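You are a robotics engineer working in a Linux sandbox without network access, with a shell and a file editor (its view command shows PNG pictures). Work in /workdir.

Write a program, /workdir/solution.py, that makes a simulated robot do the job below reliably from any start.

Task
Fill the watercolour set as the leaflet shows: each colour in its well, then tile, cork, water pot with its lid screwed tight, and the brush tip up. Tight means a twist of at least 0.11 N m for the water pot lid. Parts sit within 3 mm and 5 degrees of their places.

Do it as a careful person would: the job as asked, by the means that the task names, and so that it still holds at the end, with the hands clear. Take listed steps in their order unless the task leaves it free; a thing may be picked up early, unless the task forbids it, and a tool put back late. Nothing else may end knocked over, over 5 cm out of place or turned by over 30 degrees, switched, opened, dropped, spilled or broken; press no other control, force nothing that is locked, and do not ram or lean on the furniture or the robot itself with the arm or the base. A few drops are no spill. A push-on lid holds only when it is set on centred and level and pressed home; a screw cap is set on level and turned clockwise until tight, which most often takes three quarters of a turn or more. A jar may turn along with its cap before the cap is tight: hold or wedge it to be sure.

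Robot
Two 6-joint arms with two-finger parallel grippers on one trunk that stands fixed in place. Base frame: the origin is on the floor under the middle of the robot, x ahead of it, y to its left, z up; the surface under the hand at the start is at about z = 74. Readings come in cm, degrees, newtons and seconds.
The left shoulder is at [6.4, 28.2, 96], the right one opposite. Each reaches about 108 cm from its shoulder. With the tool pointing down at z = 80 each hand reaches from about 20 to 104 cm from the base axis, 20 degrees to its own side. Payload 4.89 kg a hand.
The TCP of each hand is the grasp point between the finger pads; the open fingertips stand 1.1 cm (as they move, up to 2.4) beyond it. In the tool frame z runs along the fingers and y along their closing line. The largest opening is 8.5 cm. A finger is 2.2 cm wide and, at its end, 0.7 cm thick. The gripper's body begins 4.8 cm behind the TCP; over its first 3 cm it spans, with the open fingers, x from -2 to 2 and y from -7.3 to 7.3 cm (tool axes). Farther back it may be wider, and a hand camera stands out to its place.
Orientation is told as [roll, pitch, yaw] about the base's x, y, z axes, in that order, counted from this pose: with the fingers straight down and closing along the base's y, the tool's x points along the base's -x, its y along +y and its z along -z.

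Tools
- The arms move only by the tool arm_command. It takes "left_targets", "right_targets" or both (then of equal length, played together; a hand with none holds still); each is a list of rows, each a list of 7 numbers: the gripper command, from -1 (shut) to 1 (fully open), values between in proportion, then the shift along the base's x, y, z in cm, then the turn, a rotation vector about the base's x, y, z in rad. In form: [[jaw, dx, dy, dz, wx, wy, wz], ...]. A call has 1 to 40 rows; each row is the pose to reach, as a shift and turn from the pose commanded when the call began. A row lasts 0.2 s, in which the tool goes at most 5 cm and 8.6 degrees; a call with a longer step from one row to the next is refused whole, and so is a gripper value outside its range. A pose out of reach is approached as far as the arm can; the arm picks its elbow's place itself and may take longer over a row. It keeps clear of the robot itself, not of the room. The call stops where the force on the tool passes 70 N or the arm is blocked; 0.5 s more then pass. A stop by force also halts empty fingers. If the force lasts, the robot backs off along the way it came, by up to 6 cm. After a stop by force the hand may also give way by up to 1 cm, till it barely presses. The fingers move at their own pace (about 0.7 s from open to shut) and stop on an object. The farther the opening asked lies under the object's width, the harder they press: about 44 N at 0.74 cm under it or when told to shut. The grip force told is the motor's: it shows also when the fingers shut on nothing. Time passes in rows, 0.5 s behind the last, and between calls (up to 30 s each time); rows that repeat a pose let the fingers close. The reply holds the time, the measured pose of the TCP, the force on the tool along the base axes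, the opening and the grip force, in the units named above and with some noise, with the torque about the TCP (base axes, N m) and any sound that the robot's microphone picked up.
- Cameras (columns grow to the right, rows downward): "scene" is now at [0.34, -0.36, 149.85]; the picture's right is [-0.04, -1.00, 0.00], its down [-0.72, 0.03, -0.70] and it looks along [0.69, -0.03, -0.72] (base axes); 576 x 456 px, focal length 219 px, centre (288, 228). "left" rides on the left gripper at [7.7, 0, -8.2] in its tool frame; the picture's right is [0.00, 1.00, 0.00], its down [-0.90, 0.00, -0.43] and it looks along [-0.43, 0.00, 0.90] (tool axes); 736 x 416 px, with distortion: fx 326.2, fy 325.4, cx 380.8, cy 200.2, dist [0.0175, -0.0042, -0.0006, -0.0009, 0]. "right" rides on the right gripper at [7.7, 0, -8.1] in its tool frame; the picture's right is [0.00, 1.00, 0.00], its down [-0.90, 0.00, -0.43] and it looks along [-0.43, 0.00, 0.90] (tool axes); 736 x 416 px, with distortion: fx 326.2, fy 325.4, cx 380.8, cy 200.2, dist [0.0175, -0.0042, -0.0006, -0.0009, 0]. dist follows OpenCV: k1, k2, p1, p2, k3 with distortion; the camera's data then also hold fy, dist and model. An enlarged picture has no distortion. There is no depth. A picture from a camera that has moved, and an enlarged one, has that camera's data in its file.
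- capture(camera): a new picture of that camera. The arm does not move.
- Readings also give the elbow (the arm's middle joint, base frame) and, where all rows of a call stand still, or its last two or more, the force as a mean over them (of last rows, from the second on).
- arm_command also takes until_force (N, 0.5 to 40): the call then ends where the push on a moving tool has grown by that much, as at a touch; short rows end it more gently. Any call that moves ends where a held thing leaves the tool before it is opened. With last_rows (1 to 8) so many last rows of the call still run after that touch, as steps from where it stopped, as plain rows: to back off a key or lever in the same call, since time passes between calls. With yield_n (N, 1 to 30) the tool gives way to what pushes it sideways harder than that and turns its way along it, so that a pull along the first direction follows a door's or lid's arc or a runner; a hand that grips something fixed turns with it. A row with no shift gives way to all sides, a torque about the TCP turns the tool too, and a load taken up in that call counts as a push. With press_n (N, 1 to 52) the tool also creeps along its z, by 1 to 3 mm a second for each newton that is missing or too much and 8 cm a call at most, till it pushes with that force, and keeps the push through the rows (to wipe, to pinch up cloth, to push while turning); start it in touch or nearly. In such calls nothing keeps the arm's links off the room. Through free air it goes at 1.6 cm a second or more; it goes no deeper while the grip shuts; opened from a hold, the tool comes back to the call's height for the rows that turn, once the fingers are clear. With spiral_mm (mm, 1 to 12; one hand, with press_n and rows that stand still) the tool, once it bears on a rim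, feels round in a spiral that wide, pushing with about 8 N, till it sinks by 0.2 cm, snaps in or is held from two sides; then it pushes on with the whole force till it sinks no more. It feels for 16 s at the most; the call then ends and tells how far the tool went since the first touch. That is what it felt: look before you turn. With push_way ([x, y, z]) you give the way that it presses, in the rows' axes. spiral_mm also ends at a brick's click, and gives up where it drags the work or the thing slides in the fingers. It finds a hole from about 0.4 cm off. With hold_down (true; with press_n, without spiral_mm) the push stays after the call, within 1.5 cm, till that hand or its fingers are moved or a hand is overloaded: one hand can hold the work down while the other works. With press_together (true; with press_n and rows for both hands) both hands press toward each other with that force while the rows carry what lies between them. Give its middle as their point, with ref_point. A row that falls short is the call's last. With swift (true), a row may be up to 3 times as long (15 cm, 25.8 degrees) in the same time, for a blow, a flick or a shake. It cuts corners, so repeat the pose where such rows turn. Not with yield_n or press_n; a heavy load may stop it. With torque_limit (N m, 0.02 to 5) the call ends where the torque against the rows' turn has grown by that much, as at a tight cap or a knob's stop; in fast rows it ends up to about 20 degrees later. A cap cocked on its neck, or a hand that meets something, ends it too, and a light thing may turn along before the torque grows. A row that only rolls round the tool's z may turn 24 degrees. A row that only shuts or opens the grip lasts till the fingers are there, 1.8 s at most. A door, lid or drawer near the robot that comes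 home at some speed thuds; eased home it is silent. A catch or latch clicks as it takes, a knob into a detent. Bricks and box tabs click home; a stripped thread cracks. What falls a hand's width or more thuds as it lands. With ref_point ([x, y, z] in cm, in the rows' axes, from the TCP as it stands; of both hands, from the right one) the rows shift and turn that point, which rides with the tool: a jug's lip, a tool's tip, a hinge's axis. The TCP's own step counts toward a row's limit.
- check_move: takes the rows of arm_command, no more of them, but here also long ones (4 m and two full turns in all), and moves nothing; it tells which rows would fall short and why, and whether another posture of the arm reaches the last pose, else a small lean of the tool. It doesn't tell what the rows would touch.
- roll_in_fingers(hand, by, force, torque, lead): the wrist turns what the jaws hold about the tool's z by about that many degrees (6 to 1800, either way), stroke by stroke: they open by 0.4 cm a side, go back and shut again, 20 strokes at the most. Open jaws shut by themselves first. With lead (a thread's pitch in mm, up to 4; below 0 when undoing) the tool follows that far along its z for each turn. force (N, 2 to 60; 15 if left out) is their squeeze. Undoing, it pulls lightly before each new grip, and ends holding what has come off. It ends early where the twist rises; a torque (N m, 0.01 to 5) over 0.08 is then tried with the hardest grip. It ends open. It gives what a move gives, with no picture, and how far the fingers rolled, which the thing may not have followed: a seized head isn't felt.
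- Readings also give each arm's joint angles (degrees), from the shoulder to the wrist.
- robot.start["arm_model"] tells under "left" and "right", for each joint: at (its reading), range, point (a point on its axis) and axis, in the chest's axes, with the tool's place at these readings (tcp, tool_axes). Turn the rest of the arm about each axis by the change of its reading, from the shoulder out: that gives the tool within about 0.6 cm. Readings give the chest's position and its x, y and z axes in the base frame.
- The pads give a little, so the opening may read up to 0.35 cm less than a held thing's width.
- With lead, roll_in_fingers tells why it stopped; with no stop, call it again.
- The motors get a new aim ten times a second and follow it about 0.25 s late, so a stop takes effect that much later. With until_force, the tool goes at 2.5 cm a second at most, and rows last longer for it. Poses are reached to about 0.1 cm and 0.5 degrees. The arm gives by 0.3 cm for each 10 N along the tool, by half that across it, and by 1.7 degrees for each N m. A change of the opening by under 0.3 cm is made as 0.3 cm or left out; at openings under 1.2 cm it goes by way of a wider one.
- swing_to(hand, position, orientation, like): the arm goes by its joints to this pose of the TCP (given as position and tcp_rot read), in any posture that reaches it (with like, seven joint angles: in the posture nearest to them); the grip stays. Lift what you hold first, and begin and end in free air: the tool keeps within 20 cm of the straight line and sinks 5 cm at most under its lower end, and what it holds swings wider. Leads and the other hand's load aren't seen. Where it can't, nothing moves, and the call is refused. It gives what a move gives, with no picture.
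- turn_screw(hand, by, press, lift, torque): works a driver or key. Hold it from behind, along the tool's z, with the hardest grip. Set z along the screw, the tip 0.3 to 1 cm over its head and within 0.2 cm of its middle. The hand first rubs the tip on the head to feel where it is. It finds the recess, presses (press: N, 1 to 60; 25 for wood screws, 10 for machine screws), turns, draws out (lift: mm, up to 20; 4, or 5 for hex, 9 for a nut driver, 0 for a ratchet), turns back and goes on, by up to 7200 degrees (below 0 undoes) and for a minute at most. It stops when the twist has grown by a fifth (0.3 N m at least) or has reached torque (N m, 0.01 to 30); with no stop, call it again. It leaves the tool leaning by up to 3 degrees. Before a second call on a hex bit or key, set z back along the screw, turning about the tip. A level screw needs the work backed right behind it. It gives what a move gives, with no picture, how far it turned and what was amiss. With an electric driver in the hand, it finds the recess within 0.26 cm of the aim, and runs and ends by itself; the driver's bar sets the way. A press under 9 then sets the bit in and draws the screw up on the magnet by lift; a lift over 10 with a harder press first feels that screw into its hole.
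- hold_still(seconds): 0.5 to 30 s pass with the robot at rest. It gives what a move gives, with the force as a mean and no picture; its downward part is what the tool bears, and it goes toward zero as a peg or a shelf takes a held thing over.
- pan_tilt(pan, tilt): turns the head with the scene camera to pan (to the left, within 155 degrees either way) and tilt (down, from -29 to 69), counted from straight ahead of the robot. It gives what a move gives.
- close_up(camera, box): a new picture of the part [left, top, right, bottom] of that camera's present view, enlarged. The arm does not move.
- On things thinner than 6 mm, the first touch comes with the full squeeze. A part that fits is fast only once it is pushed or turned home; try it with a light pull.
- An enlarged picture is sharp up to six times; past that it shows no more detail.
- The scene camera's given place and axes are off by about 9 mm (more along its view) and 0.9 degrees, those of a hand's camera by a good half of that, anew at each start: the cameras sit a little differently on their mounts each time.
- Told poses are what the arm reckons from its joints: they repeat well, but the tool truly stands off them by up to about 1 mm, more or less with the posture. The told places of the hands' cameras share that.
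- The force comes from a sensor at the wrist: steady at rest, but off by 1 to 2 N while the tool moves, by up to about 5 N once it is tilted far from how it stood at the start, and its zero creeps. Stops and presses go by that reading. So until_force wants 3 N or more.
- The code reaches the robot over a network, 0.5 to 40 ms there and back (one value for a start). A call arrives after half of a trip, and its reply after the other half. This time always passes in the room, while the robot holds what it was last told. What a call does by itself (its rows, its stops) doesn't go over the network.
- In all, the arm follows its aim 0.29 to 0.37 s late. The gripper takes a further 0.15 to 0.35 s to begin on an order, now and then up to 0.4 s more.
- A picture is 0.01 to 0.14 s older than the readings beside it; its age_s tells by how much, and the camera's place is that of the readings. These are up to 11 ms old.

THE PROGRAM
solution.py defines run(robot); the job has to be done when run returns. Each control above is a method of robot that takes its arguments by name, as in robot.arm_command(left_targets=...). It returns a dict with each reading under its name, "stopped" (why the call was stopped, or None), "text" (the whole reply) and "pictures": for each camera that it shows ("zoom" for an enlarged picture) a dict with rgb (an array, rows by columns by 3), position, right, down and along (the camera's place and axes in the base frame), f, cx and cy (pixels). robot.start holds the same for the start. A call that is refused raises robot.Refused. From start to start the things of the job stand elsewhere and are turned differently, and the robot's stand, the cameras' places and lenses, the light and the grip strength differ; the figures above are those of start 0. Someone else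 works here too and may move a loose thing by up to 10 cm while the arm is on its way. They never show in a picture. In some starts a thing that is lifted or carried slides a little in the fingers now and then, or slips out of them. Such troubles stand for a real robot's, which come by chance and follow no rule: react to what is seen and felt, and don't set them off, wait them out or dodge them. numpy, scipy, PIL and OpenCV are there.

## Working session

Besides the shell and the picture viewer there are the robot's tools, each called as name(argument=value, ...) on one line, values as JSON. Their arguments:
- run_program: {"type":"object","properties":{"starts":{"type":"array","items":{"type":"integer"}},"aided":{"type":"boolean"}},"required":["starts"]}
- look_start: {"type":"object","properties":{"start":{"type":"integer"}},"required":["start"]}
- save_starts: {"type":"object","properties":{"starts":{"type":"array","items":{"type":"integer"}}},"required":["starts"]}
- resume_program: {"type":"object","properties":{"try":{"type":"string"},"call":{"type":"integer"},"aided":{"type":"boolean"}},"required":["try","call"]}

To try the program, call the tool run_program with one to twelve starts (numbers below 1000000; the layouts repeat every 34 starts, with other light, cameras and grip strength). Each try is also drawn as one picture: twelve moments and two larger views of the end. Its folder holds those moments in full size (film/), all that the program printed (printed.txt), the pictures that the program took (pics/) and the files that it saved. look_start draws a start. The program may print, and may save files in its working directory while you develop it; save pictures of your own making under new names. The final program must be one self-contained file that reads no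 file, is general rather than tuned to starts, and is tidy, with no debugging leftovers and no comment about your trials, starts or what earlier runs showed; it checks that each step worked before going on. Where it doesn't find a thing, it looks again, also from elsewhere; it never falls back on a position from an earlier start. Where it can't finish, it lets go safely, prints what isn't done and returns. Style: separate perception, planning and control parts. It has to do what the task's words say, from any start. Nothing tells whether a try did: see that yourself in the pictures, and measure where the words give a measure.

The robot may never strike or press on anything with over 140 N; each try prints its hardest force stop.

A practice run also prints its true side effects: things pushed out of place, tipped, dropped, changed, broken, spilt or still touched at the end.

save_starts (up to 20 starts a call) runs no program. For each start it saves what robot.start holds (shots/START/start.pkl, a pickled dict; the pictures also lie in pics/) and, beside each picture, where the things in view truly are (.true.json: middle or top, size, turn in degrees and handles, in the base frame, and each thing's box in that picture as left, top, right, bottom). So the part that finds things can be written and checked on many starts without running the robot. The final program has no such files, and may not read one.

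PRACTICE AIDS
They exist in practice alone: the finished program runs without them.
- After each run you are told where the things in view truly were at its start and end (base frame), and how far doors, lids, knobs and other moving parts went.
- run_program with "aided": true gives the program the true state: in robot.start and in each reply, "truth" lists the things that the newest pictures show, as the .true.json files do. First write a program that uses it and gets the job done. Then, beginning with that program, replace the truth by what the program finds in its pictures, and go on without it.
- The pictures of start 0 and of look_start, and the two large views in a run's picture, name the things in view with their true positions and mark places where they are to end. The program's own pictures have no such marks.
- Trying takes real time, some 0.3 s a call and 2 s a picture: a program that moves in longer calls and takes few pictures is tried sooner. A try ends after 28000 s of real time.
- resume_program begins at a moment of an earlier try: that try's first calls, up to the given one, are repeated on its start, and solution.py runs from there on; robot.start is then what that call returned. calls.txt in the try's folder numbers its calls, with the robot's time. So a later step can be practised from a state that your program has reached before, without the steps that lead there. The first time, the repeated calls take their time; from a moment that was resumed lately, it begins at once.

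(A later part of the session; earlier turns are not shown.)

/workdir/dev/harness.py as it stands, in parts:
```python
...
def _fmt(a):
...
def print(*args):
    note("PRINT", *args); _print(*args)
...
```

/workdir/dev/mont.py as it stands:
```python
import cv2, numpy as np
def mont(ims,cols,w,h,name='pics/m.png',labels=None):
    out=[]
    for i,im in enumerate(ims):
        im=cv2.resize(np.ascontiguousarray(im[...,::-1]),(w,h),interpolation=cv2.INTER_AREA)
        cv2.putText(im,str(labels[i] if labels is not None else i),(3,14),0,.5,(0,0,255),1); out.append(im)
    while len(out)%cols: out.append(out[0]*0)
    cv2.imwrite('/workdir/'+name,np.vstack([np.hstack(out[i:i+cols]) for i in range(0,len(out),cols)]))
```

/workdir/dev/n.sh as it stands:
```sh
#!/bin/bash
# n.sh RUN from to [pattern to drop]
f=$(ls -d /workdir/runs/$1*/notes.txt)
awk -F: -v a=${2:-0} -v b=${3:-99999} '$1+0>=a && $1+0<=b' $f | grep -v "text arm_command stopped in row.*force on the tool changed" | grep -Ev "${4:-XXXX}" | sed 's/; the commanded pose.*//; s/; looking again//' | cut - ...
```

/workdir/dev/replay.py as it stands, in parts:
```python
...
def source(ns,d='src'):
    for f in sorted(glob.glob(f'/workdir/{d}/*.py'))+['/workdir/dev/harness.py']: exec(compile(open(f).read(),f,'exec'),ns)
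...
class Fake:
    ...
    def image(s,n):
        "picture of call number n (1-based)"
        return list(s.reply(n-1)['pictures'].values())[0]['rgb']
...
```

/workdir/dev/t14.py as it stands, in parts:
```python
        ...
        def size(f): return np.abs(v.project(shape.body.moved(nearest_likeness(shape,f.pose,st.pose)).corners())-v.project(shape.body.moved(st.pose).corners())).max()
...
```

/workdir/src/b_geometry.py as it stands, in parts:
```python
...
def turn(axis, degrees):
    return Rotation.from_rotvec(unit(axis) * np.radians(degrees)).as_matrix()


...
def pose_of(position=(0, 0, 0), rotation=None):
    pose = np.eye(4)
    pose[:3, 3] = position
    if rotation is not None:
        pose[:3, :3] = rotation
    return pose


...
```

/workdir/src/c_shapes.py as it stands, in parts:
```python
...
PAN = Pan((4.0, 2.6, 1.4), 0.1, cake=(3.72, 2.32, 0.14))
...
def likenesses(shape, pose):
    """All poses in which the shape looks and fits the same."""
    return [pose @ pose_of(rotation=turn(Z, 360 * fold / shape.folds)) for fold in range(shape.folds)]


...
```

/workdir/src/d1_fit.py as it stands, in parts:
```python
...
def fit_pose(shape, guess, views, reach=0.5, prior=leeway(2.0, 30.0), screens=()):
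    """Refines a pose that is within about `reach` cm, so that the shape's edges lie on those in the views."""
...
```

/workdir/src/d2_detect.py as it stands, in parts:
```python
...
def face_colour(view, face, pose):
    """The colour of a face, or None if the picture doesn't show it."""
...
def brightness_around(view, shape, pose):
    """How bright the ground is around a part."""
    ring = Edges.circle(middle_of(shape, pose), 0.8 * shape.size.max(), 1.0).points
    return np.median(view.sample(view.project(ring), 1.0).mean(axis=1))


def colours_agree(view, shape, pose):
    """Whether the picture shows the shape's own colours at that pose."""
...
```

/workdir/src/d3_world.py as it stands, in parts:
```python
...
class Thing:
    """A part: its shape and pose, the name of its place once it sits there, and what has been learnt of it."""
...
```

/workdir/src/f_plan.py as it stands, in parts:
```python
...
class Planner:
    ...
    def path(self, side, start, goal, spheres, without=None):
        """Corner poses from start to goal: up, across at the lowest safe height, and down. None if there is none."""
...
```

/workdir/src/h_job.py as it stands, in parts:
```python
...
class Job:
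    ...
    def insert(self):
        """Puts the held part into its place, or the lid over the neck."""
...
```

run_program(starts=[129,130,131,132,133,134,135])

```text
start 129: the program ran to its end; ended at 728 s after 366 calls; force stops 0; side effects: none; picture: runs/021_start129/film.png
truly, at the start (base frame, cm): pan holder middle [69.6, -12.0, 76.0], turned -90.0 degrees; yellow paint pan middle [56.3, -26.2, 75.3], turned -53.0 degrees; orange paint pan middle [70.3, 30.0, 75.3], turned 23.0 degrees; red paint pan middle [89.5, -38.5, 75.4], turned 129.0 degrees; pink paint pan middle [48.0, 7.7, 74.8], turned 71.0 degrees; purple paint pan middle [48.8, -34.9, 74.8], turned 32.0 degrees; blue paint pan middle [67.7, 19.6, 75.7], turned 6.0 degrees; teal paint pan middle [77.3, 9.6, 75.7], turned -76.0 degrees; green paint pan middle [56.1, -48.3, 75.3], turned 159.0 degrees; brown paint pan middle [75.7, 21.5, 75.7], turned -125.0 degrees; beige paint pan middle [83.0, -54.5, 74.8], turned 46.0 degrees; grey paint pan middle [84.7, -24.7, 75.7], turned -145.0 degrees; black paint pan middle [65.6, 13.1, 75.7], turned 28.0 degrees; mixing tile middle [85.9, 23.0, 75.7], turned -86.0 degrees; cork dabbing block middle [85.0, 5.5, 76.0], turned -101.0 degrees; square water pot middle [73.8, -34.8, 76.9], turned -172.0 degrees
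truly, at the end (base frame, cm): pan holder middle [69.7, -12.0, 76.0], turned -90.0 degrees; yellow paint pan middle [76.0, -0.9, 77.2], turned -90.0 degrees; orange paint pan middle [76.1, -5.4, 77.2], turned 90.0 degrees; red paint pan middle [76.0, -9.8, 77.2], turned 90.0 degrees; pink paint pan middle [76.0, -14.1, 77.2], turned 90.0 degrees; purple paint pan middle [76.1, -18.6, 77.2], turned 90.0 degrees; blue paint pan middle [76.1, -23.0, 77.2], turned -90.0 degrees; teal paint pan middle [70.5, -1.0, 77.2], turned -90.0 degrees; green paint pan middle [70.5, -5.4, 77.2], turned -90.0 degrees; brown paint pan middle [70.5, -9.7, 77.2], turned -90.0 degrees; beige paint pan middle [70.4, -14.2, 77.2], turned 90.0 degrees; grey paint pan middle [70.5, -18.6, 77.2], turned 90.0 degrees; black paint pan middle [70.4, -22.9, 77.2], turned -90.0 degrees; mixing tile middle [64.1, -3.8, 77.2], turned -90.0 degrees; cork dabbing block middle [64.0, -12.1, 77.5], turned -90.0 degrees; square water pot middle [64.1, -18.6, 78.4], turned 179.0 degrees
The set is filled.
real 483 cpu 42

start 130: the program ran to its end; ended at 698 s after 347 calls; force stops 0; side effects: none; picture: runs/021_start130/film.png
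truly, at the start (base frame, cm): pan holder middle [79.6, -12.0, 76.0], turned -90.0 degrees; yellow paint pan middle [61.9, -44.4, 74.8], turned -51.0 degrees; orange paint pan middle [86.6, 24.1, 75.7], turned -17.0 degrees; red paint pan middle [96.9, -44.7, 75.7], turned -124.0 degrees; pink paint pan middle [66.4, -6.7, 75.2], turned 174.0 degrees; purple paint pan middle [62.8, -28.9, 74.8], turned 147.0 degrees; blue paint pan middle [73.6, 29.2, 75.4], turned 156.0 degrees; teal paint pan middle [80.6, 8.0, 75.7], turned -94.0 degrees; green paint pan middle [61.4, -35.0, 74.8], turned -62.0 degrees; brown paint pan middle [81.5, 15.3, 75.7], turned 7.0 degrees; beige paint pan middle [71.8, -54.6, 74.8], turned -7.0 degrees; grey paint pan middle [94.6, -21.2, 75.7], turned -88.0 degrees; black paint pan middle [69.7, 20.8, 75.7], turned -51.0 degrees; mixing tile middle [97.0, 23.3, 75.7], turned 21.0 degrees; cork dabbing block middle [89.8, 10.7, 76.0], turned -62.0 degrees; square water pot middle [84.6, -54.9, 76.0], turned 174.0 degrees
truly, at the end (base frame, cm): pan holder middle [79.7, -12.0, 76.0], turned -90.0 degrees; yellow paint pan middle [86.1, -1.0, 77.2], turned -90.0 degrees; orange paint pan middle [86.1, -5.4, 77.2], turned -91.0 degrees; red paint pan middle [86.1, -9.8, 77.2], turned -90.0 degrees; pink paint pan middle [86.1, -14.2, 77.2], turned -90.0 degrees; purple paint pan middle [86.1, -18.6, 77.2], turned 90.0 degrees; blue paint pan middle [86.1, -22.9, 77.2], turned 90.0 degrees; teal paint pan middle [80.5, -1.0, 77.2], turned -90.0 degrees; green paint pan middle [80.5, -5.4, 77.2], turned -90.0 degrees; brown paint pan middle [80.5, -9.8, 77.2], turned 90.0 degrees; beige paint pan middle [80.4, -14.2, 77.2], turned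 90.0 degrees; grey paint pan middle [80.5, -18.6, 77.2], turned -90.0 degrees; black paint pan middle [80.4, -23.0, 77.2], turned -90.0 degrees; mixing tile middle [74.1, -3.8, 77.2], turned -90.0 degrees; cork dabbing block middle [74.0, -12.2, 77.5], turned -90.0 degrees; square water pot middle [74.1, -18.6, 78.4], turned 179.0 degrees
The set is filled.
real 463 cpu 38

start 131: the program ran to its end; ended at 657 s after 356 calls; force stops 0; side effects: none; picture: runs/021_start131/film.png
truly, at the start (base frame, cm): pan holder middle [59.6, -12.0, 76.0], turned -90.0 degrees; yellow paint pan middle [52.2, -31.0, 75.7], turned 95.0 degrees; orange paint pan middle [54.6, 30.8, 74.8], turned 173.0 degrees; red paint pan middle [55.1, -53.2, 75.4], turned 146.0 degrees; pink paint pan middle [37.3, 2.9, 74.8], turned -100.0 degrees; purple paint pan middle [36.2, -27.3, 74.8], turned 6.0 degrees; blue paint pan middle [46.3, 26.1, 75.2], turned 176.0 degrees; teal paint pan middle [65.7, 6.9, 75.7], turned -48.0 degrees; green paint pan middle [49.4, -48.5, 75.7], turned 17.0 degrees; brown paint pan middle [62.1, 17.5, 75.7], turned 129.0 degrees; beige paint pan middle [66.8, -38.3, 75.7], turned -125.0 degrees; grey paint pan middle [76.5, -30.4, 75.7], turned 142.0 degrees; black paint pan middle [55.8, 17.5, 75.7], turned 165.0 degrees; mixing tile middle [74.8, 17.7, 75.7], turned 7.0 degrees; cork dabbing block middle [75.7, 6.0, 76.0], turned -51.0 degrees; square water pot middle [76.0, -49.7, 76.9], turned 65.0 degrees
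truly, at the end (base frame, cm): pan holder middle [59.6, -12.0, 76.0], turned -90.0 degrees; yellow paint pan middle [66.0, -1.0, 77.2], turned 90.0 degrees; orange paint pan middle [66.0, -5.4, 77.2], turned 90.0 degrees; red paint pan middle [66.0, -9.8, 77.2], turned -90.0 degrees; pink paint pan middle [66.1, -14.2, 77.2], turned -90.0 degrees; purple paint pan middle [66.0, -18.6, 77.2], turned 90.0 degrees; blue paint pan middle [66.0, -23.0, 77.2], turned 90.0 degrees; teal paint pan middle [60.5, -1.1, 77.2], turned -90.0 degrees; green paint pan middle [60.5, -5.5, 77.2], turned 90.0 degrees; brown paint pan middle [60.4, -9.8, 77.2], turned 90.0 degrees; beige paint pan middle [60.5, -14.2, 77.2], turned -90.0 degrees; grey paint pan middle [60.4, -18.6, 77.2], turned 90.0 degrees; black paint pan middle [60.5, -23.0, 77.2], turned 90.0 degrees; mixing tile middle [54.0, -3.8, 77.2], turned -90.0 degrees; cork dabbing block middle [54.0, -12.3, 77.5], turned -90.0 degrees; square water pot middle [54.0, -18.6, 78.4], turned 89.0 degrees
lid: the part isn't where it was seen; looking again
The set is filled.
real 456 cpu 41

start 132: the program ran to its end; ended at 742 s after 382 calls; force stops 0; side effects: none; picture: runs/021_start132/film.png
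truly, at the start (base frame, cm): pan holder middle [79.6, -7.0, 76.0], turned -90.0 degrees; yellow paint pan middle [73.7, -43.6, 75.7], turned -68.0 degrees; orange paint pan middle [99.7, 17.2, 75.2], turned -1.0 degrees; red paint pan middle [88.8, -32.8, 75.7], turned -149.0 degrees; pink paint pan middle [76.5, 13.0, 75.7], turned 107.0 degrees; purple paint pan middle [57.4, -24.1, 74.8], turned -9.0 degrees; blue paint pan middle [70.0, 26.4, 75.7], turned -104.0 degrees; teal paint pan middle [85.0, 11.5, 75.7], turned 138.0 degrees; green paint pan middle [66.1, -38.7, 74.8], turned 6.0 degrees; brown paint pan middle [89.4, 33.6, 75.5], turned 45.0 degrees; beige paint pan middle [87.2, -46.0, 75.7], turned -172.0 degrees; grey paint pan middle [94.2, -26.4, 75.7], turned -11.0 degrees; black paint pan middle [77.9, 22.3, 75.7], turned 104.0 degrees; mixing tile middle [95.9, 27.7, 75.7], turned -86.0 degrees; cork dabbing block middle [93.9, -19.3, 76.0], turned 157.0 degrees; square water pot middle [98.3, -35.9, 76.9], turned 14.0 degrees
truly, at the end (base frame, cm): pan holder middle [79.7, -7.0, 76.0], turned -90.0 degrees; yellow paint pan middle [86.0, 4.0, 77.2], turned -90.0 degrees; orange paint pan middle [86.0, -0.4, 77.2], turned -90.0 degrees; red paint pan middle [86.0, -4.8, 77.2], turned -90.0 degrees; pink paint pan middle [86.0, -9.1, 77.2], turned 90.0 degrees; purple paint pan middle [86.1, -13.5, 77.2], turned -90.0 degrees; blue paint pan middle [86.0, -18.0, 77.2], turned -89.0 degrees; teal paint pan middle [80.4, 4.0, 77.2], turned 90.0 degrees; green paint pan middle [80.5, -0.4, 77.2], turned 90.0 degrees; brown paint pan middle [80.4, -4.7, 77.2], turned 90.0 degrees; beige paint pan middle [80.5, -9.2, 77.2], turned -90.0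 degrees; grey paint pan middle [80.5, -13.6, 77.2], turned -89.0 degrees; black paint pan middle [80.5, -17.9, 77.2], turned 90.0 degrees; mixing tile middle [74.1, 1.2, 77.2], turned -90.0 degrees; cork dabbing block middle [74.0, -7.1, 77.5], turned 90.0 degrees; square water pot middle [74.1, -13.6, 78.4], turned -1.0 degrees
orange: the part isn't where it was measured; looking again
blue: the hand didn't arrive (stopped in row 18 (right hand): the held thing left the tool; the commanded pose is now the measured one); looking again
The set is filled.
real 503 cpu 47

start 133: the program ran to its end; ended at 648 s after 347 calls; force stops 0; side effects: none; picture: runs/021_start133/film.png
truly, at the start (base frame, cm): pan holder middle [74.6, -12.0, 76.0], turned -90.0 degrees; yellow paint pan middle [64.7, -37.0, 75.7], turned 128.0 degrees; orange paint pan middle [92.1, 19.1, 75.7], turned 124.0 degrees; pink paint pan middle [51.7, 0.9, 74.8], turned 6.0 degrees; purple paint pan middle [51.5, -33.0, 74.8], turned 16.0 degrees; blue paint pan middle [69.3, 24.0, 75.7], turned 179.0 degrees; teal paint pan middle [88.1, -2.5, 75.7], turned -38.0 degrees; green paint pan middle [56.6, -26.4, 74.8], turned -115.0 degrees; brown paint pan middle [74.8, 19.3, 75.7], turned 19.0 degrees; beige paint pan middle [73.7, -54.7, 74.8], turned -9.0 degrees; grey paint pan middle [90.6, -25.7, 75.7], turned -179.0 degrees; black paint pan middle [64.5, 13.0, 75.7], turned -25.0 degrees; mixing tile middle [82.5, 23.1, 75.7], turned 87.0 degrees; cork dabbing block middle [86.7, 10.8, 76.0], turned 91.0 degrees; square water pot middle [94.7, -45.0, 76.7], turned 117.0 degrees; pocket brush middle [89.9, -12.7, 76.4], turned 0.0 degrees
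truly, at the end (base frame, cm): pan holder middle [74.6, -12.0, 76.0], turned -90.0 degrees; yellow paint pan middle [81.0, -1.0, 77.2], turned 91.0 degrees; orange paint pan middle [81.0, -5.4, 77.2], turned 90.0 degrees; red paint pan middle [81.0, -9.8, 77.2], turned -90.0 degrees; pink paint pan middle [81.1, -14.3, 77.2], turned -90.0 degrees; purple paint pan middle [81.0, -18.6, 77.2], turned 90.0 degrees; blue paint pan middle [81.0, -23.0, 77.2], turned 90.0 degrees; teal paint pan middle [75.4, -1.1, 77.2], turned -90.0 degrees; green paint pan middle [75.5, -5.5, 77.2], turned -90.0 degrees; brown paint pan middle [75.4, -9.8, 77.2], turned 90.0 degrees; beige paint pan middle [75.4, -14.2, 77.2], turned 90.0 degrees; grey paint pan middle [75.4, -18.6, 77.2], turned 90.0 degrees; black paint pan middle [75.4, -23.0, 77.2], turned -90.0 degrees; mixing tile middle [69.0, -3.9, 77.2], turned 90.0 degrees; cork dabbing block middle [69.0, -12.2, 77.5], turned 90.0 degrees; square water pot middle [69.0, -18.6, 78.4], turned 89.0 degrees
tile: the part isn't where it was measured; looking again
The set is filled.
real 456 cpu 37

start 134: the program ran to its end; ended at 746 s after 402 calls; force stops 0; side effects: none; picture: runs/021_start134/film.png
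truly, at the start (base frame, cm): pan holder middle [79.6, -12.0, 76.0], turned -90.0 degrees; yellow paint pan middle [70.3, -37.0, 75.7], turned -57.0 degrees; orange paint pan middle [81.3, 26.3, 75.7], turned -155.0 degrees; red paint pan middle [88.9, -46.5, 75.7], turned 131.0 degrees; pink paint pan middle [65.0, -1.6, 74.8], turned 129.0 degrees; purple paint pan middle [58.1, -25.7, 74.8], turned -107.0 degrees; blue paint pan middle [75.5, 21.8, 75.7], turned -55.0 degrees; teal paint pan middle [80.6, 8.0, 75.7], turned -94.0 degrees; green paint pan middle [52.1, -34.2, 74.8], turned 106.0 degrees; brown paint pan middle [81.9, 19.0, 75.7], turned -172.0 degrees; beige paint pan middle [86.3, -40.1, 75.7], turned 71.0 degrees; grey paint pan middle [93.2, -26.2, 75.7], turned 65.0 degrees; black paint pan middle [72.0, 29.3, 75.2], turned 93.0 degrees; mixing tile middle [93.6, 23.5, 75.7], turned -64.0 degrees; cork dabbing block middle [93.8, 10.1, 76.0], turned -173.0 degrees; square water pot middle [76.0, -54.8, 76.0], turned 85.0 degrees
truly, at the end (base frame, cm): pan holder middle [79.7, -12.0, 76.0], turned -90.0 degrees; yellow paint pan middle [86.0, -1.0, 77.2], turned -90.0 degrees; orange paint pan middle [86.1, -5.4, 77.2], turned -90.0 degrees; red paint pan middle [86.1, -9.8, 77.2], turned 90.0 degrees; pink paint pan middle [86.1, -14.2, 77.2], turned 90.0 degrees; purple paint pan middle [86.1, -18.6, 77.2], turned -89.0 degrees; blue paint pan middle [86.1, -23.0, 77.2], turned -90.0 degrees; teal paint pan middle [80.4, -1.0, 77.2], turned -90.0 degrees; green paint pan middle [80.5, -5.4, 77.2], turned 90.0 degrees; brown paint pan middle [80.5, -9.8, 77.2], turned -90.0 degrees; beige paint pan middle [80.5, -14.2, 77.2], turned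 90.0 degrees; grey paint pan middle [80.5, -18.6, 77.2], turned 90.0 degrees; black paint pan middle [80.5, -23.0, 77.2], turned 90.0 degrees; mixing tile middle [74.1, -3.8, 77.2], turned -90.0 degrees; cork dabbing block middle [74.1, -12.2, 77.5], turned 90.0 degrees; square water pot middle [74.1, -18.6, 78.4], turned 89.0 degrees
yellow: the hand didn't arrive (stopped in row 12 (right hand): the held thing left the tool; the commanded pose is now the measured one); looking again
tile: the part isn't where it was measured; looking again
The set is filled.
real 519 cpu 53

start 135: the program ran to its end; ended at 637 s after 342 calls; force stops 0; side effects: none; picture: runs/021_start135/film.png
truly, at the start (base frame, cm): pan holder middle [69.6, -17.0, 76.0], turned -90.0 degrees; yellow paint pan middle [64.3, -48.2, 75.7], turned 167.0 degrees; orange paint pan middle [87.7, 8.6, 75.7], turned 5.0 degrees; red paint pan middle [74.1, -59.5, 74.8], turned -7.0 degrees; pink paint pan middle [51.6, -1.8, 74.8], turned -73.0 degrees; purple paint pan middle [60.4, -37.7, 75.7], turned 175.0 degrees; blue paint pan middle [65.4, 15.7, 75.7], turned -166.0 degrees; teal paint pan middle [75.4, 1.6, 75.7], turned -162.0 degrees; green paint pan middle [56.4, -51.9, 75.3], turned -165.0 degrees; brown paint pan middle [73.6, 21.7, 75.7], turned 105.0 degrees; beige paint pan middle [74.4, -50.3, 75.7], turned -23.0 degrees; grey paint pan middle [85.9, -32.3, 75.7], turned 141.0 degrees; black paint pan middle [67.4, 22.3, 75.7], turned 97.0 degrees; mixing tile middle [73.7, 11.2, 75.7], turned -98.0 degrees; cork dabbing block middle [82.0, 4.8, 76.0], turned -93.0 degrees; square water pot middle [89.5, -52.6, 76.8], turned 70.0 degrees
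truly, at the end (base frame, cm): pan holder middle [69.7, -17.0, 76.0], turned -90.0 degrees; yellow paint pan middle [76.1, -5.9, 77.2], turned -90.0 degrees; orange paint pan middle [76.1, -10.3, 77.2], turned -90.0 degrees; red paint pan middle [76.1, -14.8, 77.2], turned 90.0 degrees; pink paint pan middle [76.1, -19.1, 77.2], turned -90.0 degrees; purple paint pan middle [76.1, -23.6, 77.2], turned -89.0 degrees; blue paint pan middle [76.1, -28.0, 77.2], turned 90.0 degrees; teal paint pan middle [70.5, -6.0, 77.2], turned 91.0 degrees; green paint pan middle [70.4, -10.4, 77.2], turned -90.0 degrees; brown paint pan middle [70.5, -14.8, 77.2], turned 90.0 degrees; beige paint pan middle [70.5, -19.2, 77.2], turned -90.0 degrees; grey paint pan middle [70.5, -23.6, 77.2], turned 90.0 degrees; black paint pan middle [70.5, -27.9, 77.2], turned 90.0 degrees; mixing tile middle [64.1, -8.7, 77.2], turned -90.0 degrees; cork dabbing block middle [64.1, -17.2, 77.5], turned -90.0 degrees; square water pot middle [64.1, -23.6, 78.4], turned 89.0 degrees
The set is filled.
real 444 cpu 36
```

```bash
cd /workdir; python3 dev/sus.py 021 | grep -v "8 beige\|PRINT The set\|the hand didn't\|spiral {} \|in hand \[0.[789]" | cut -c1-150 | head -60
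```

```text
== 021_start129
39: inspect pan(73.11,19.72,76.45 h-45 t28) [0.10 0.05] pan(73.07,19.84,76.19 h-40 t33)
43: inspect pan(63.04,12.06,76.22 h-66 t28) [0.24 0.27] pan(63.24,12.23,76.30 h-62 t8)
216: colours [[1 grey] [3 black]]
340: held twist [0.17 0.19 0.19]
== 021_start130
67: in hand [0.58] [-0.5 -0.6 0.0mm -0.0 0.1 -0.1d]
99: in hand [0.62] [-0.0 -0.6 0.1mm 0.0 0.1 0.3d]
153: inspect pan(81.39,15.25,75.74 h-83 t1) [0.90 0.53] pan(81.48,15.14,75.73 h-83 t1)
321: held twist [0.17 0.18 0.18]
== 021_start131
275: inspect lid(68.56,-45.86,75.59 h-32 t0) [] lid(68.56,-45.86,75.59 h-32 t0)
275: PRINT lid: the part isn't where it was seen; looking again
324: held twist [0.17 0.18 0.19]
== 021_start132
77: last look [0.99 1.00 0.01] 0.01 [0.1 -0.0 0.0mm -0.0 0.0 0.0d]
77: PRINT orange: the part isn't where it was measured; looking again
86: gone pan(61.39,8.74,74.79 h-135 t0)
355: held twist [0.17 0.19 0.18]
== 021_start133
227: last look [0.91 0.74 0.15] 0.15 [-0.1 -0.0 0.0mm -0.0 -0.0 -0.4d]
227: PRINT tile: the part isn't where it was measured; looking again
236: gone tile(82.48,23.00,75.78 h178 t1)
247: holder [0.94] [-0.3 -2.1 -0.0mm 0.1 0.0 -0.1d]
252: spiral {'spiral_mm': 3.0} [0.40 -0.20 1.10] [-0.3 0.5 1.3mm 0.5 0.4 0.4d]
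301: spiral {'spiral_mm': 3.0} [0.00 0.50 1.50] [-1.0 -0.8 4.1mm 0.6 -0.3 0.1d]
321: held twist [0.16 0.19 0.20]
== 021_start134
267: last look [0.82 0.62 0.04] 0.05 [-0.1 0.2 0.0mm 0.0 0.0 -0.4d]
267: PRINT tile: the part isn't where it was measured; looking again
276: gone tile(93.60,23.48,75.67 h27 t1)
375: held twist [0.17 0.18 0.18]
== 021_start135
70: in hand [0.59] [-0.1 -0.2 0.1mm 0.0 0.1 0.0d]
167: spiral {'spiral_mm': 3.0} [0.10 0.20 1.10] [-1.1 -1.8 2.7mm -0.0 -0.1 0.0d]
174: inspect pan(75.37,1.62,75.63 h-72 t1) [0.99 0.41] pan(75.37,1.63,75.62 h-72 t1)
313: held twist [0.17 0.17 0.19]
```

```bash
cd /workdir; W=130 dev/n.sh 021_start129 195 220 'zzz' | grep "colours\|inspect\|transfer"; W=130 dev/n.sh 021_start131 270 296 'zzz' | grep "gone\|inspect\|seen"; grep -h "in hand" runs/0{17,18,19,20,21}_*/notes.txt | sed -E 's/.*in hand \[([0-9.]*)\].*/\1/' | sort -n | head -12 | tr '\n' ' '; echo; grep -h "last look" runs/0{17,18,19,20,21}_*/notes.txt | sed -E 's/.*\] ([0-9.]+) \[.*/\1/' | sort -n | awk '$1>0.2' | head -12 | tr '\n' ' '; echo; grep -h "seated " runs/0{17,18,19,20,21}_*/notes.txt | awk '{print $4, $3}' | sort -n | head -12 | tr '\n' ' '; echo;  grep -h ": holder \[0" runs/0{20,21}_*/notes.txt | awk '{print $3}' | sort | head -12 | tr '\n' ' '; echo; grep -h "colours" runs/0{17,18,19,20,21}_*/notes.txt | grep -v "8 beige\] \[8" | sed -E 's/.*\[\[([0-9]+) ([a-z]+)\] \[([0-9]+) ([a-z]+).*/\1 \3 \2 \4/' | awk '{print $2-$1, $3, $4}' | sort -n | head -10 | tr '\n' ';'; python3 - <<'EOF'
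import sys; sys.path.insert(0,'/workdir/dev')
from replay import *
ims=[]
for r,ns in (('021_start129',(214,216,218)),('021_start131',(273,275)),('021_start130',(67,))):
    F=Fake('/workdir/runs/'+r); ims+=[F.image(n) for n in ns]
mont(ims,3,490,277)
EOF
```

```text
202: inspect pan(84.65,-24.66,75.67 h-55 t180) [0.93 0.96] pan(84.68,-24.64,75.72 h-54 t176)
202: colours [[8 beige] [8 black]]
202: transfer grey right 113.33 5.80 4.00 <83.7,-25.4,77.7 h34 z[0.51, 0.41, -0.76]> [0.00 1.00 0.00] [-0.00 -0.00 -0.00]
216: inspect pan(63.18,-31.96,76.19 h90 t90) [0.98 0.78] pan(63.33,-31.87,76.21 h-88 t91)
216: colours [[1 grey] [3 black]]
216: transfer grey left 14.50 5.80 4.00 <61.5,-31.9,77.6 h2 z[0.63, 0.02, -0.78]> [0.00 0.00 1.00] [0.00 0.00 0.00]
275: inspect lid(68.56,-45.86,75.59 h-32 t0) [] lid(68.56,-45.86,75.59 h-32 t0)
275: PRINT lid: the part isn't where it was seen
290: seen [[lid lid(68.53,-45.85,75.61 h-37 t0) 0.96 0.00]]
294: inspect lid(68.53,-45.85,75.61 h-37 t0) [0.97 0.93] lid(68.59,-45.87,75.58 h27 t1)
0.54 0.58 0.58 0.59 0.62 0.64 0.65 0.65 0.66 0.66 0.67 0.67 
0.75 0.79 0.80 0.80 0.80 0.80 0.80 0.81 0.81 0.82 0.82 0.82 
0.75 brush 0.77 black 0.79 brush 0.80 brush 0.80 brush 0.80 lid 0.80 lid 0.81 brush 0.81 brush 0.81 cork 0.82 brush 0.82 brush 
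[0.73] [0.73] [0.75] [0.76] [0.77] [0.77] [0.77] [0.78] [0.78] [0.78] [0.79] [0.79] 
2 grey black;5 blue purple;14 grey black;15 black brown;15 grey black;16 grey black;18 black brown;18 black brown;18 grey black;19 grey black;Traceback (most recent call last):
  File "<stdin>", line 5, in <module>
  File "/workdir/dev/replay.py", line 25, in image
    return list(s.reply(n-1)['pictures'].values())[0]['rgb']
           ~~~~~~~~~~~~~~~~~~~~~~~~~~~~~~~~~~~~~~~^^^
IndexError: list index out of range
```

View /workdir/pics/m.png

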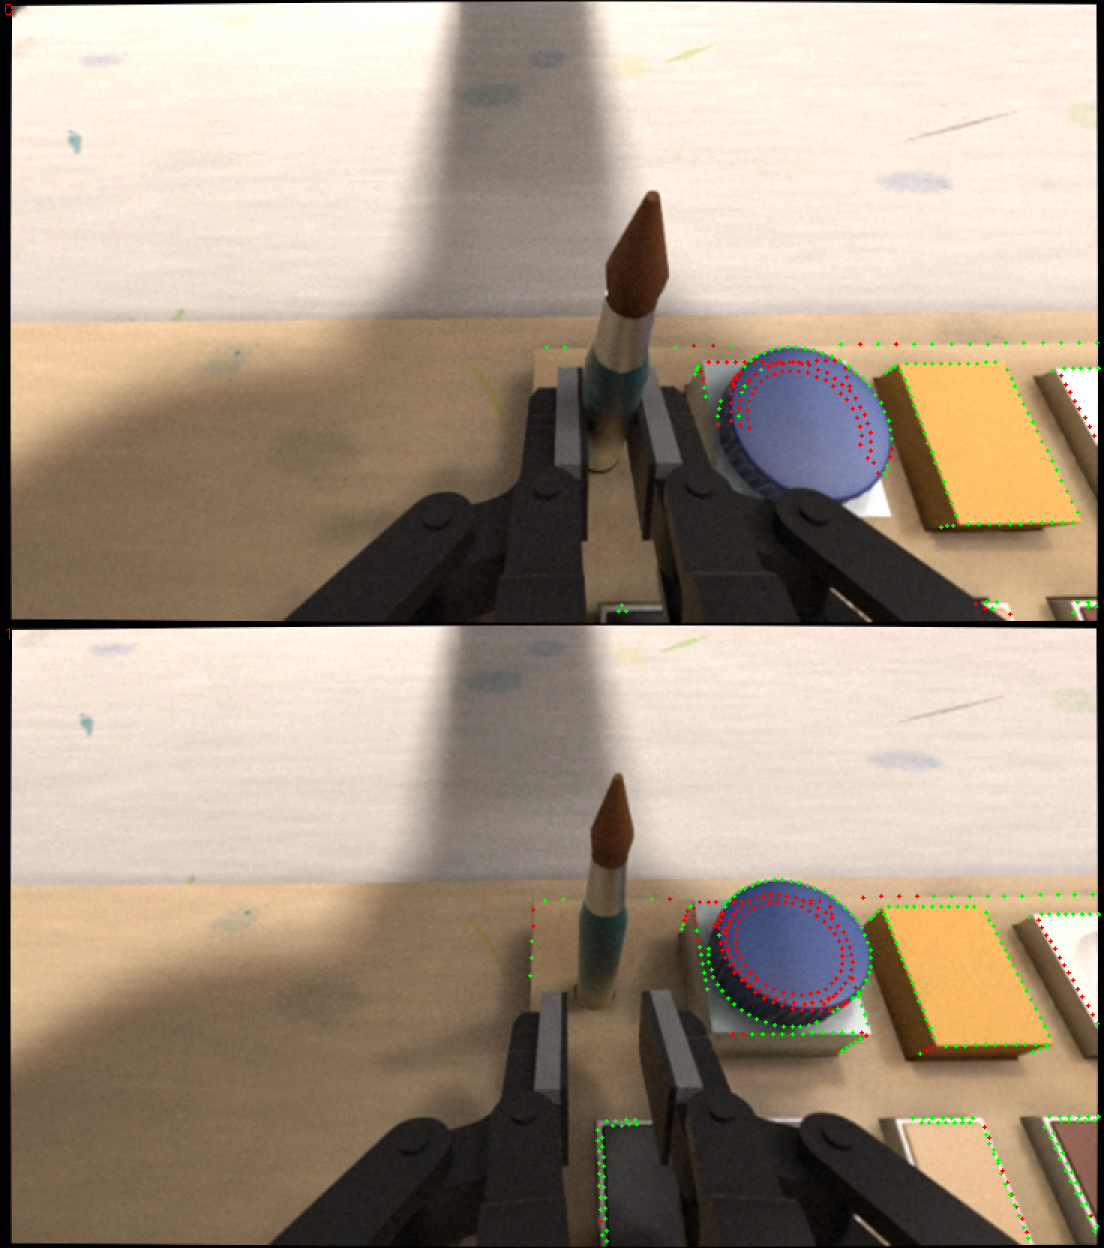

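```bash
cd /workdir && W=130 dev/n.sh 021_start129 216 245 'zzz' | grep "colours\|inspect\|transfer\|seated"; python3 - <<'EOF'
import sys; sys.path.insert(0,'/workdir/dev')
from replay import *
ims=[]
def im(F,n):
    while not F.log['calls'][n-1][2]['pictures']: n-=1
    a=F.image(n); cv2.putText(a,str(n),(5,60),0,1,(0,255,0),2); return a
for r,ns in (('021_start129',(202,216,240)),('021_start131',(273,275)),('021_start130',(67,))):
    F=Fake('/workdir/runs/'+r); ims+=[im(F,n) for n in ns]
mont(ims,3,490,277)
EOF
```

```text
216: inspect pan(63.18,-31.96,76.19 h90 t90) [0.98 0.78] pan(63.33,-31.87,76.21 h-88 t91)
216: colours [[1 grey] [3 black]]
216: transfer grey left 14.50 5.80 4.00 <61.5,-31.9,77.6 h2 z[0.63, 0.02, -0.78]> [0.00 0.00 1.00] [0.00 0.00 0.00]
233: inspect pan(63.13,-35.92,75.74 h45 t0) [0.98 1.00] pan(63.34,-36.18,75.62 h45 t1)
233: colours [[1 grey] [15 black]]
233: transfer grey right 2.09 4.40 2.60 <63.3,-36.2,77.8 h-135 z[0.01, -0.01, -1.0]> None [0.00 0.00 0.00]
244: seated grey 0.89 0.95 [0.4 -0.1 0.1mm -0.0 0.0 0.3d] [0.1 -0.3 0.7mm -0.7 0.0 0.3d]
```

View /workdir/pics/m.png

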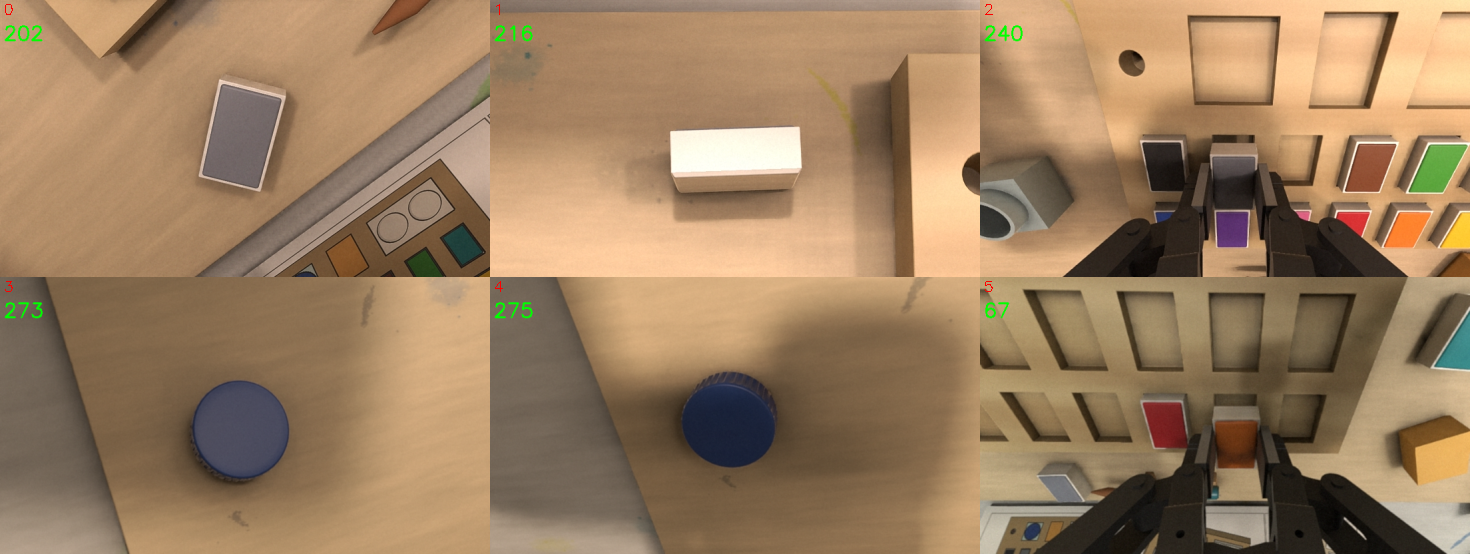

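```bash
cd /workdir && cat > dev/t33.py <<'EOF'
import sys; sys.path.insert(0,'/workdir/dev')
from replay import *
ns={'ECHO':False}; source(ns)
run,until=sys.argv[1],int(sys.argv[2])
rec=[]
orig=ns['measure_part']
def mp(*a):
    rec.append(a); return orig(*a)
ns['measure_part']=mp
try: ns['_run'](ns['_Recorder'](Fake('runs/'+run,until)))
except End as e: print(e)
globals().update({k:v for k,v in ns.items() if k not in('print','run','__name__')})
shape,pose,views,ground,screens=rec[-1]
for g in (pose,pose@pose_of(Z*PAN.size[2],turn(X,180))):
    f=fit_pose(shape,g,views,.5,screens=screens); print(_fmt(Thing(shape,f.pose,0)),_fmt(f.supports),[colours_agree(v,shape,f.pose) for v in views])
    for v in views:
        print('   ',[(i,j,_fmt(c)) for i,like in enumerate(likenesses(shape,f.pose)[:2]) for j,face in enumerate(shape.faces) for c in [face_colour(v,face,like)] if c is not None], round(float(brightness_around(v,shape,f.pose)),2))
EOF
python3 dev/t33.py 021_start129 202; python3 dev/t33.py 021_start131 275 | head -5;  grep "^3[0-9]: seen\|^3[0-9]: dropped" runs/021_start129/notes.txt | cut -c1-1400
```

```text
end
pan(84.68,-24.65,75.71 h-54 t176) [0.94 0.96] [True, True]
    [(0, 1, '[0.57 0.51 0.50]'), (0, 2, '[0.43 0.34 0.25]'), (1, 1, '[0.57 0.51 0.50]')] 0.61
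    [(0, 1, '[0.45 0.41 0.40]'), (1, 1, '[0.45 0.41 0.40]'), (1, 2, '[0.71 0.59 0.47]')] 0.55
pan(84.70,-24.62,75.59 h-55 t1) [1.00 0.43] [True, True]
    [(0, 0, '[0.57 0.51 0.50]'), (0, 2, '[0.43 0.34 0.26]'), (1, 0, '[0.57 0.51 0.50]'), (1, 3, '[0.63 0.51 0.40]')] 0.61
    [(0, 0, '[0.45 0.41 0.40]'), (1, 0, '[0.45 0.41 0.40]')] 0.55
lid: the part isn't where it was seen; looking again
end
lid(68.60,-45.88,75.60 h-35 t1) [0.97 0.94] [False, True]
    [(0, 0, '[0.30 0.30 0.37]'), (1, 0, '[0.30 0.30 0.36]')] 0.42
    [(0, 0, '[0.10 0.13 0.22]'), (1, 0, '[0.10 0.13 0.22]')] 0.32
35: seen [[green pan(56.29,-48.41,75.20 h-110 t24) 0.96 1.80] [pink pan(48.00,7.78,74.76 h-19 t1) 0.94 1.40] [orange pan(70.23,29.97,75.28 h-66 t15) 0.93 2.31] [yellow pan(56.38,-26.28,75.27 h-140 t16) 0.93 2.92] [red pan(89.89,-38.62,75.15 h-136 t21) 0.87 0.93] [purple pan(48.78,-34.83,74.82 h-58 t1) 0.82 1.16] [teal pan(77.33,9.63,75.61 h-166 t0) 0.80 0.41] [brown pan(75.65,21.54,75.68 h-35 t3) 0.80 1.10] [blue pan(67.55,19.62,75.79 h-84 t1) 0.79 0.69] [beige pan(83.01,-54.42,74.77 h-43 t2) 0.77 1.04] [black pan(65.60,13.12,75.63 h-62 t1) 0.75 0.38] [grey pan(73.11,19.72,76.45 h-45 t28) 0.57 2.02] [tile tile(85.74,23.00,75.91 h4 t1) 0.88 0.00] [cork cork(84.89,5.55,76.15 h-11 t1) 0.96 0.00] [pot pot(73.55,-34.66,76.72 h-82 t0) 0.93 0.00] [lid lid(72.34,-47.09,75.60 h-29 t0) 0.96 0.00] [brush brush(85.18,-12.68,76.27 h-3 t87) 0.80 0.00]]
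35: dropped [[pan(84.65,-24.66,75.67 h-55 t180) 0.82] [pan(63.04,12.06,76.22 h-66 t28) 0.59]] explained 0 0
```

```bash
cd /workdir && wc -l src/* && cat dev/t33.py
```

```text
    41 src/a_head.py
   116 src/b_geometry.py
   250 src/c_shapes.py
   211 src/d1_fit.py
   312 src/d2_detect.py
   196 src/d3_world.py
    86 src/e_kin.py
   374 src/f_plan.py
   149 src/g_rig.py
   553 src/h_job.py
  2288 total
import sys; sys.path.insert(0,'/workdir/dev')
from replay import *
ns={'ECHO':False}; source(ns)
run,until=sys.argv[1],int(sys.argv[2])
rec=[]
orig=ns['measure_part']
def mp(*a):
    rec.append(a); return orig(*a)
ns['measure_part']=mp
try: ns['_run'](ns['_Recorder'](Fake('runs/'+run,until)))
except End as e: print(e)
globals().update({k:v for k,v in ns.items() if k not in('print','run','__name__')})
shape,pose,views,ground,screens=rec[-1]
for g in (pose,pose@pose_of(Z*PAN.size[2],turn(X,180))):
    f=fit_pose(shape,g,views,.5,screens=screens); print(_fmt(Thing(shape,f.pose,0)),_fmt(f.supports),[colours_agree(v,shape,f.pose) for v in views])
    for v in views:
        print('   ',[(i,j,_fmt(c)) for i,like in enumerate(likenesses(shape,f.pose)[:2]) for j,face in enumerate(shape.faces) for c in [face_colour(v,face,like)] if c is not None], round(float(brightness_around(v,shape,f.pose)),2))
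```

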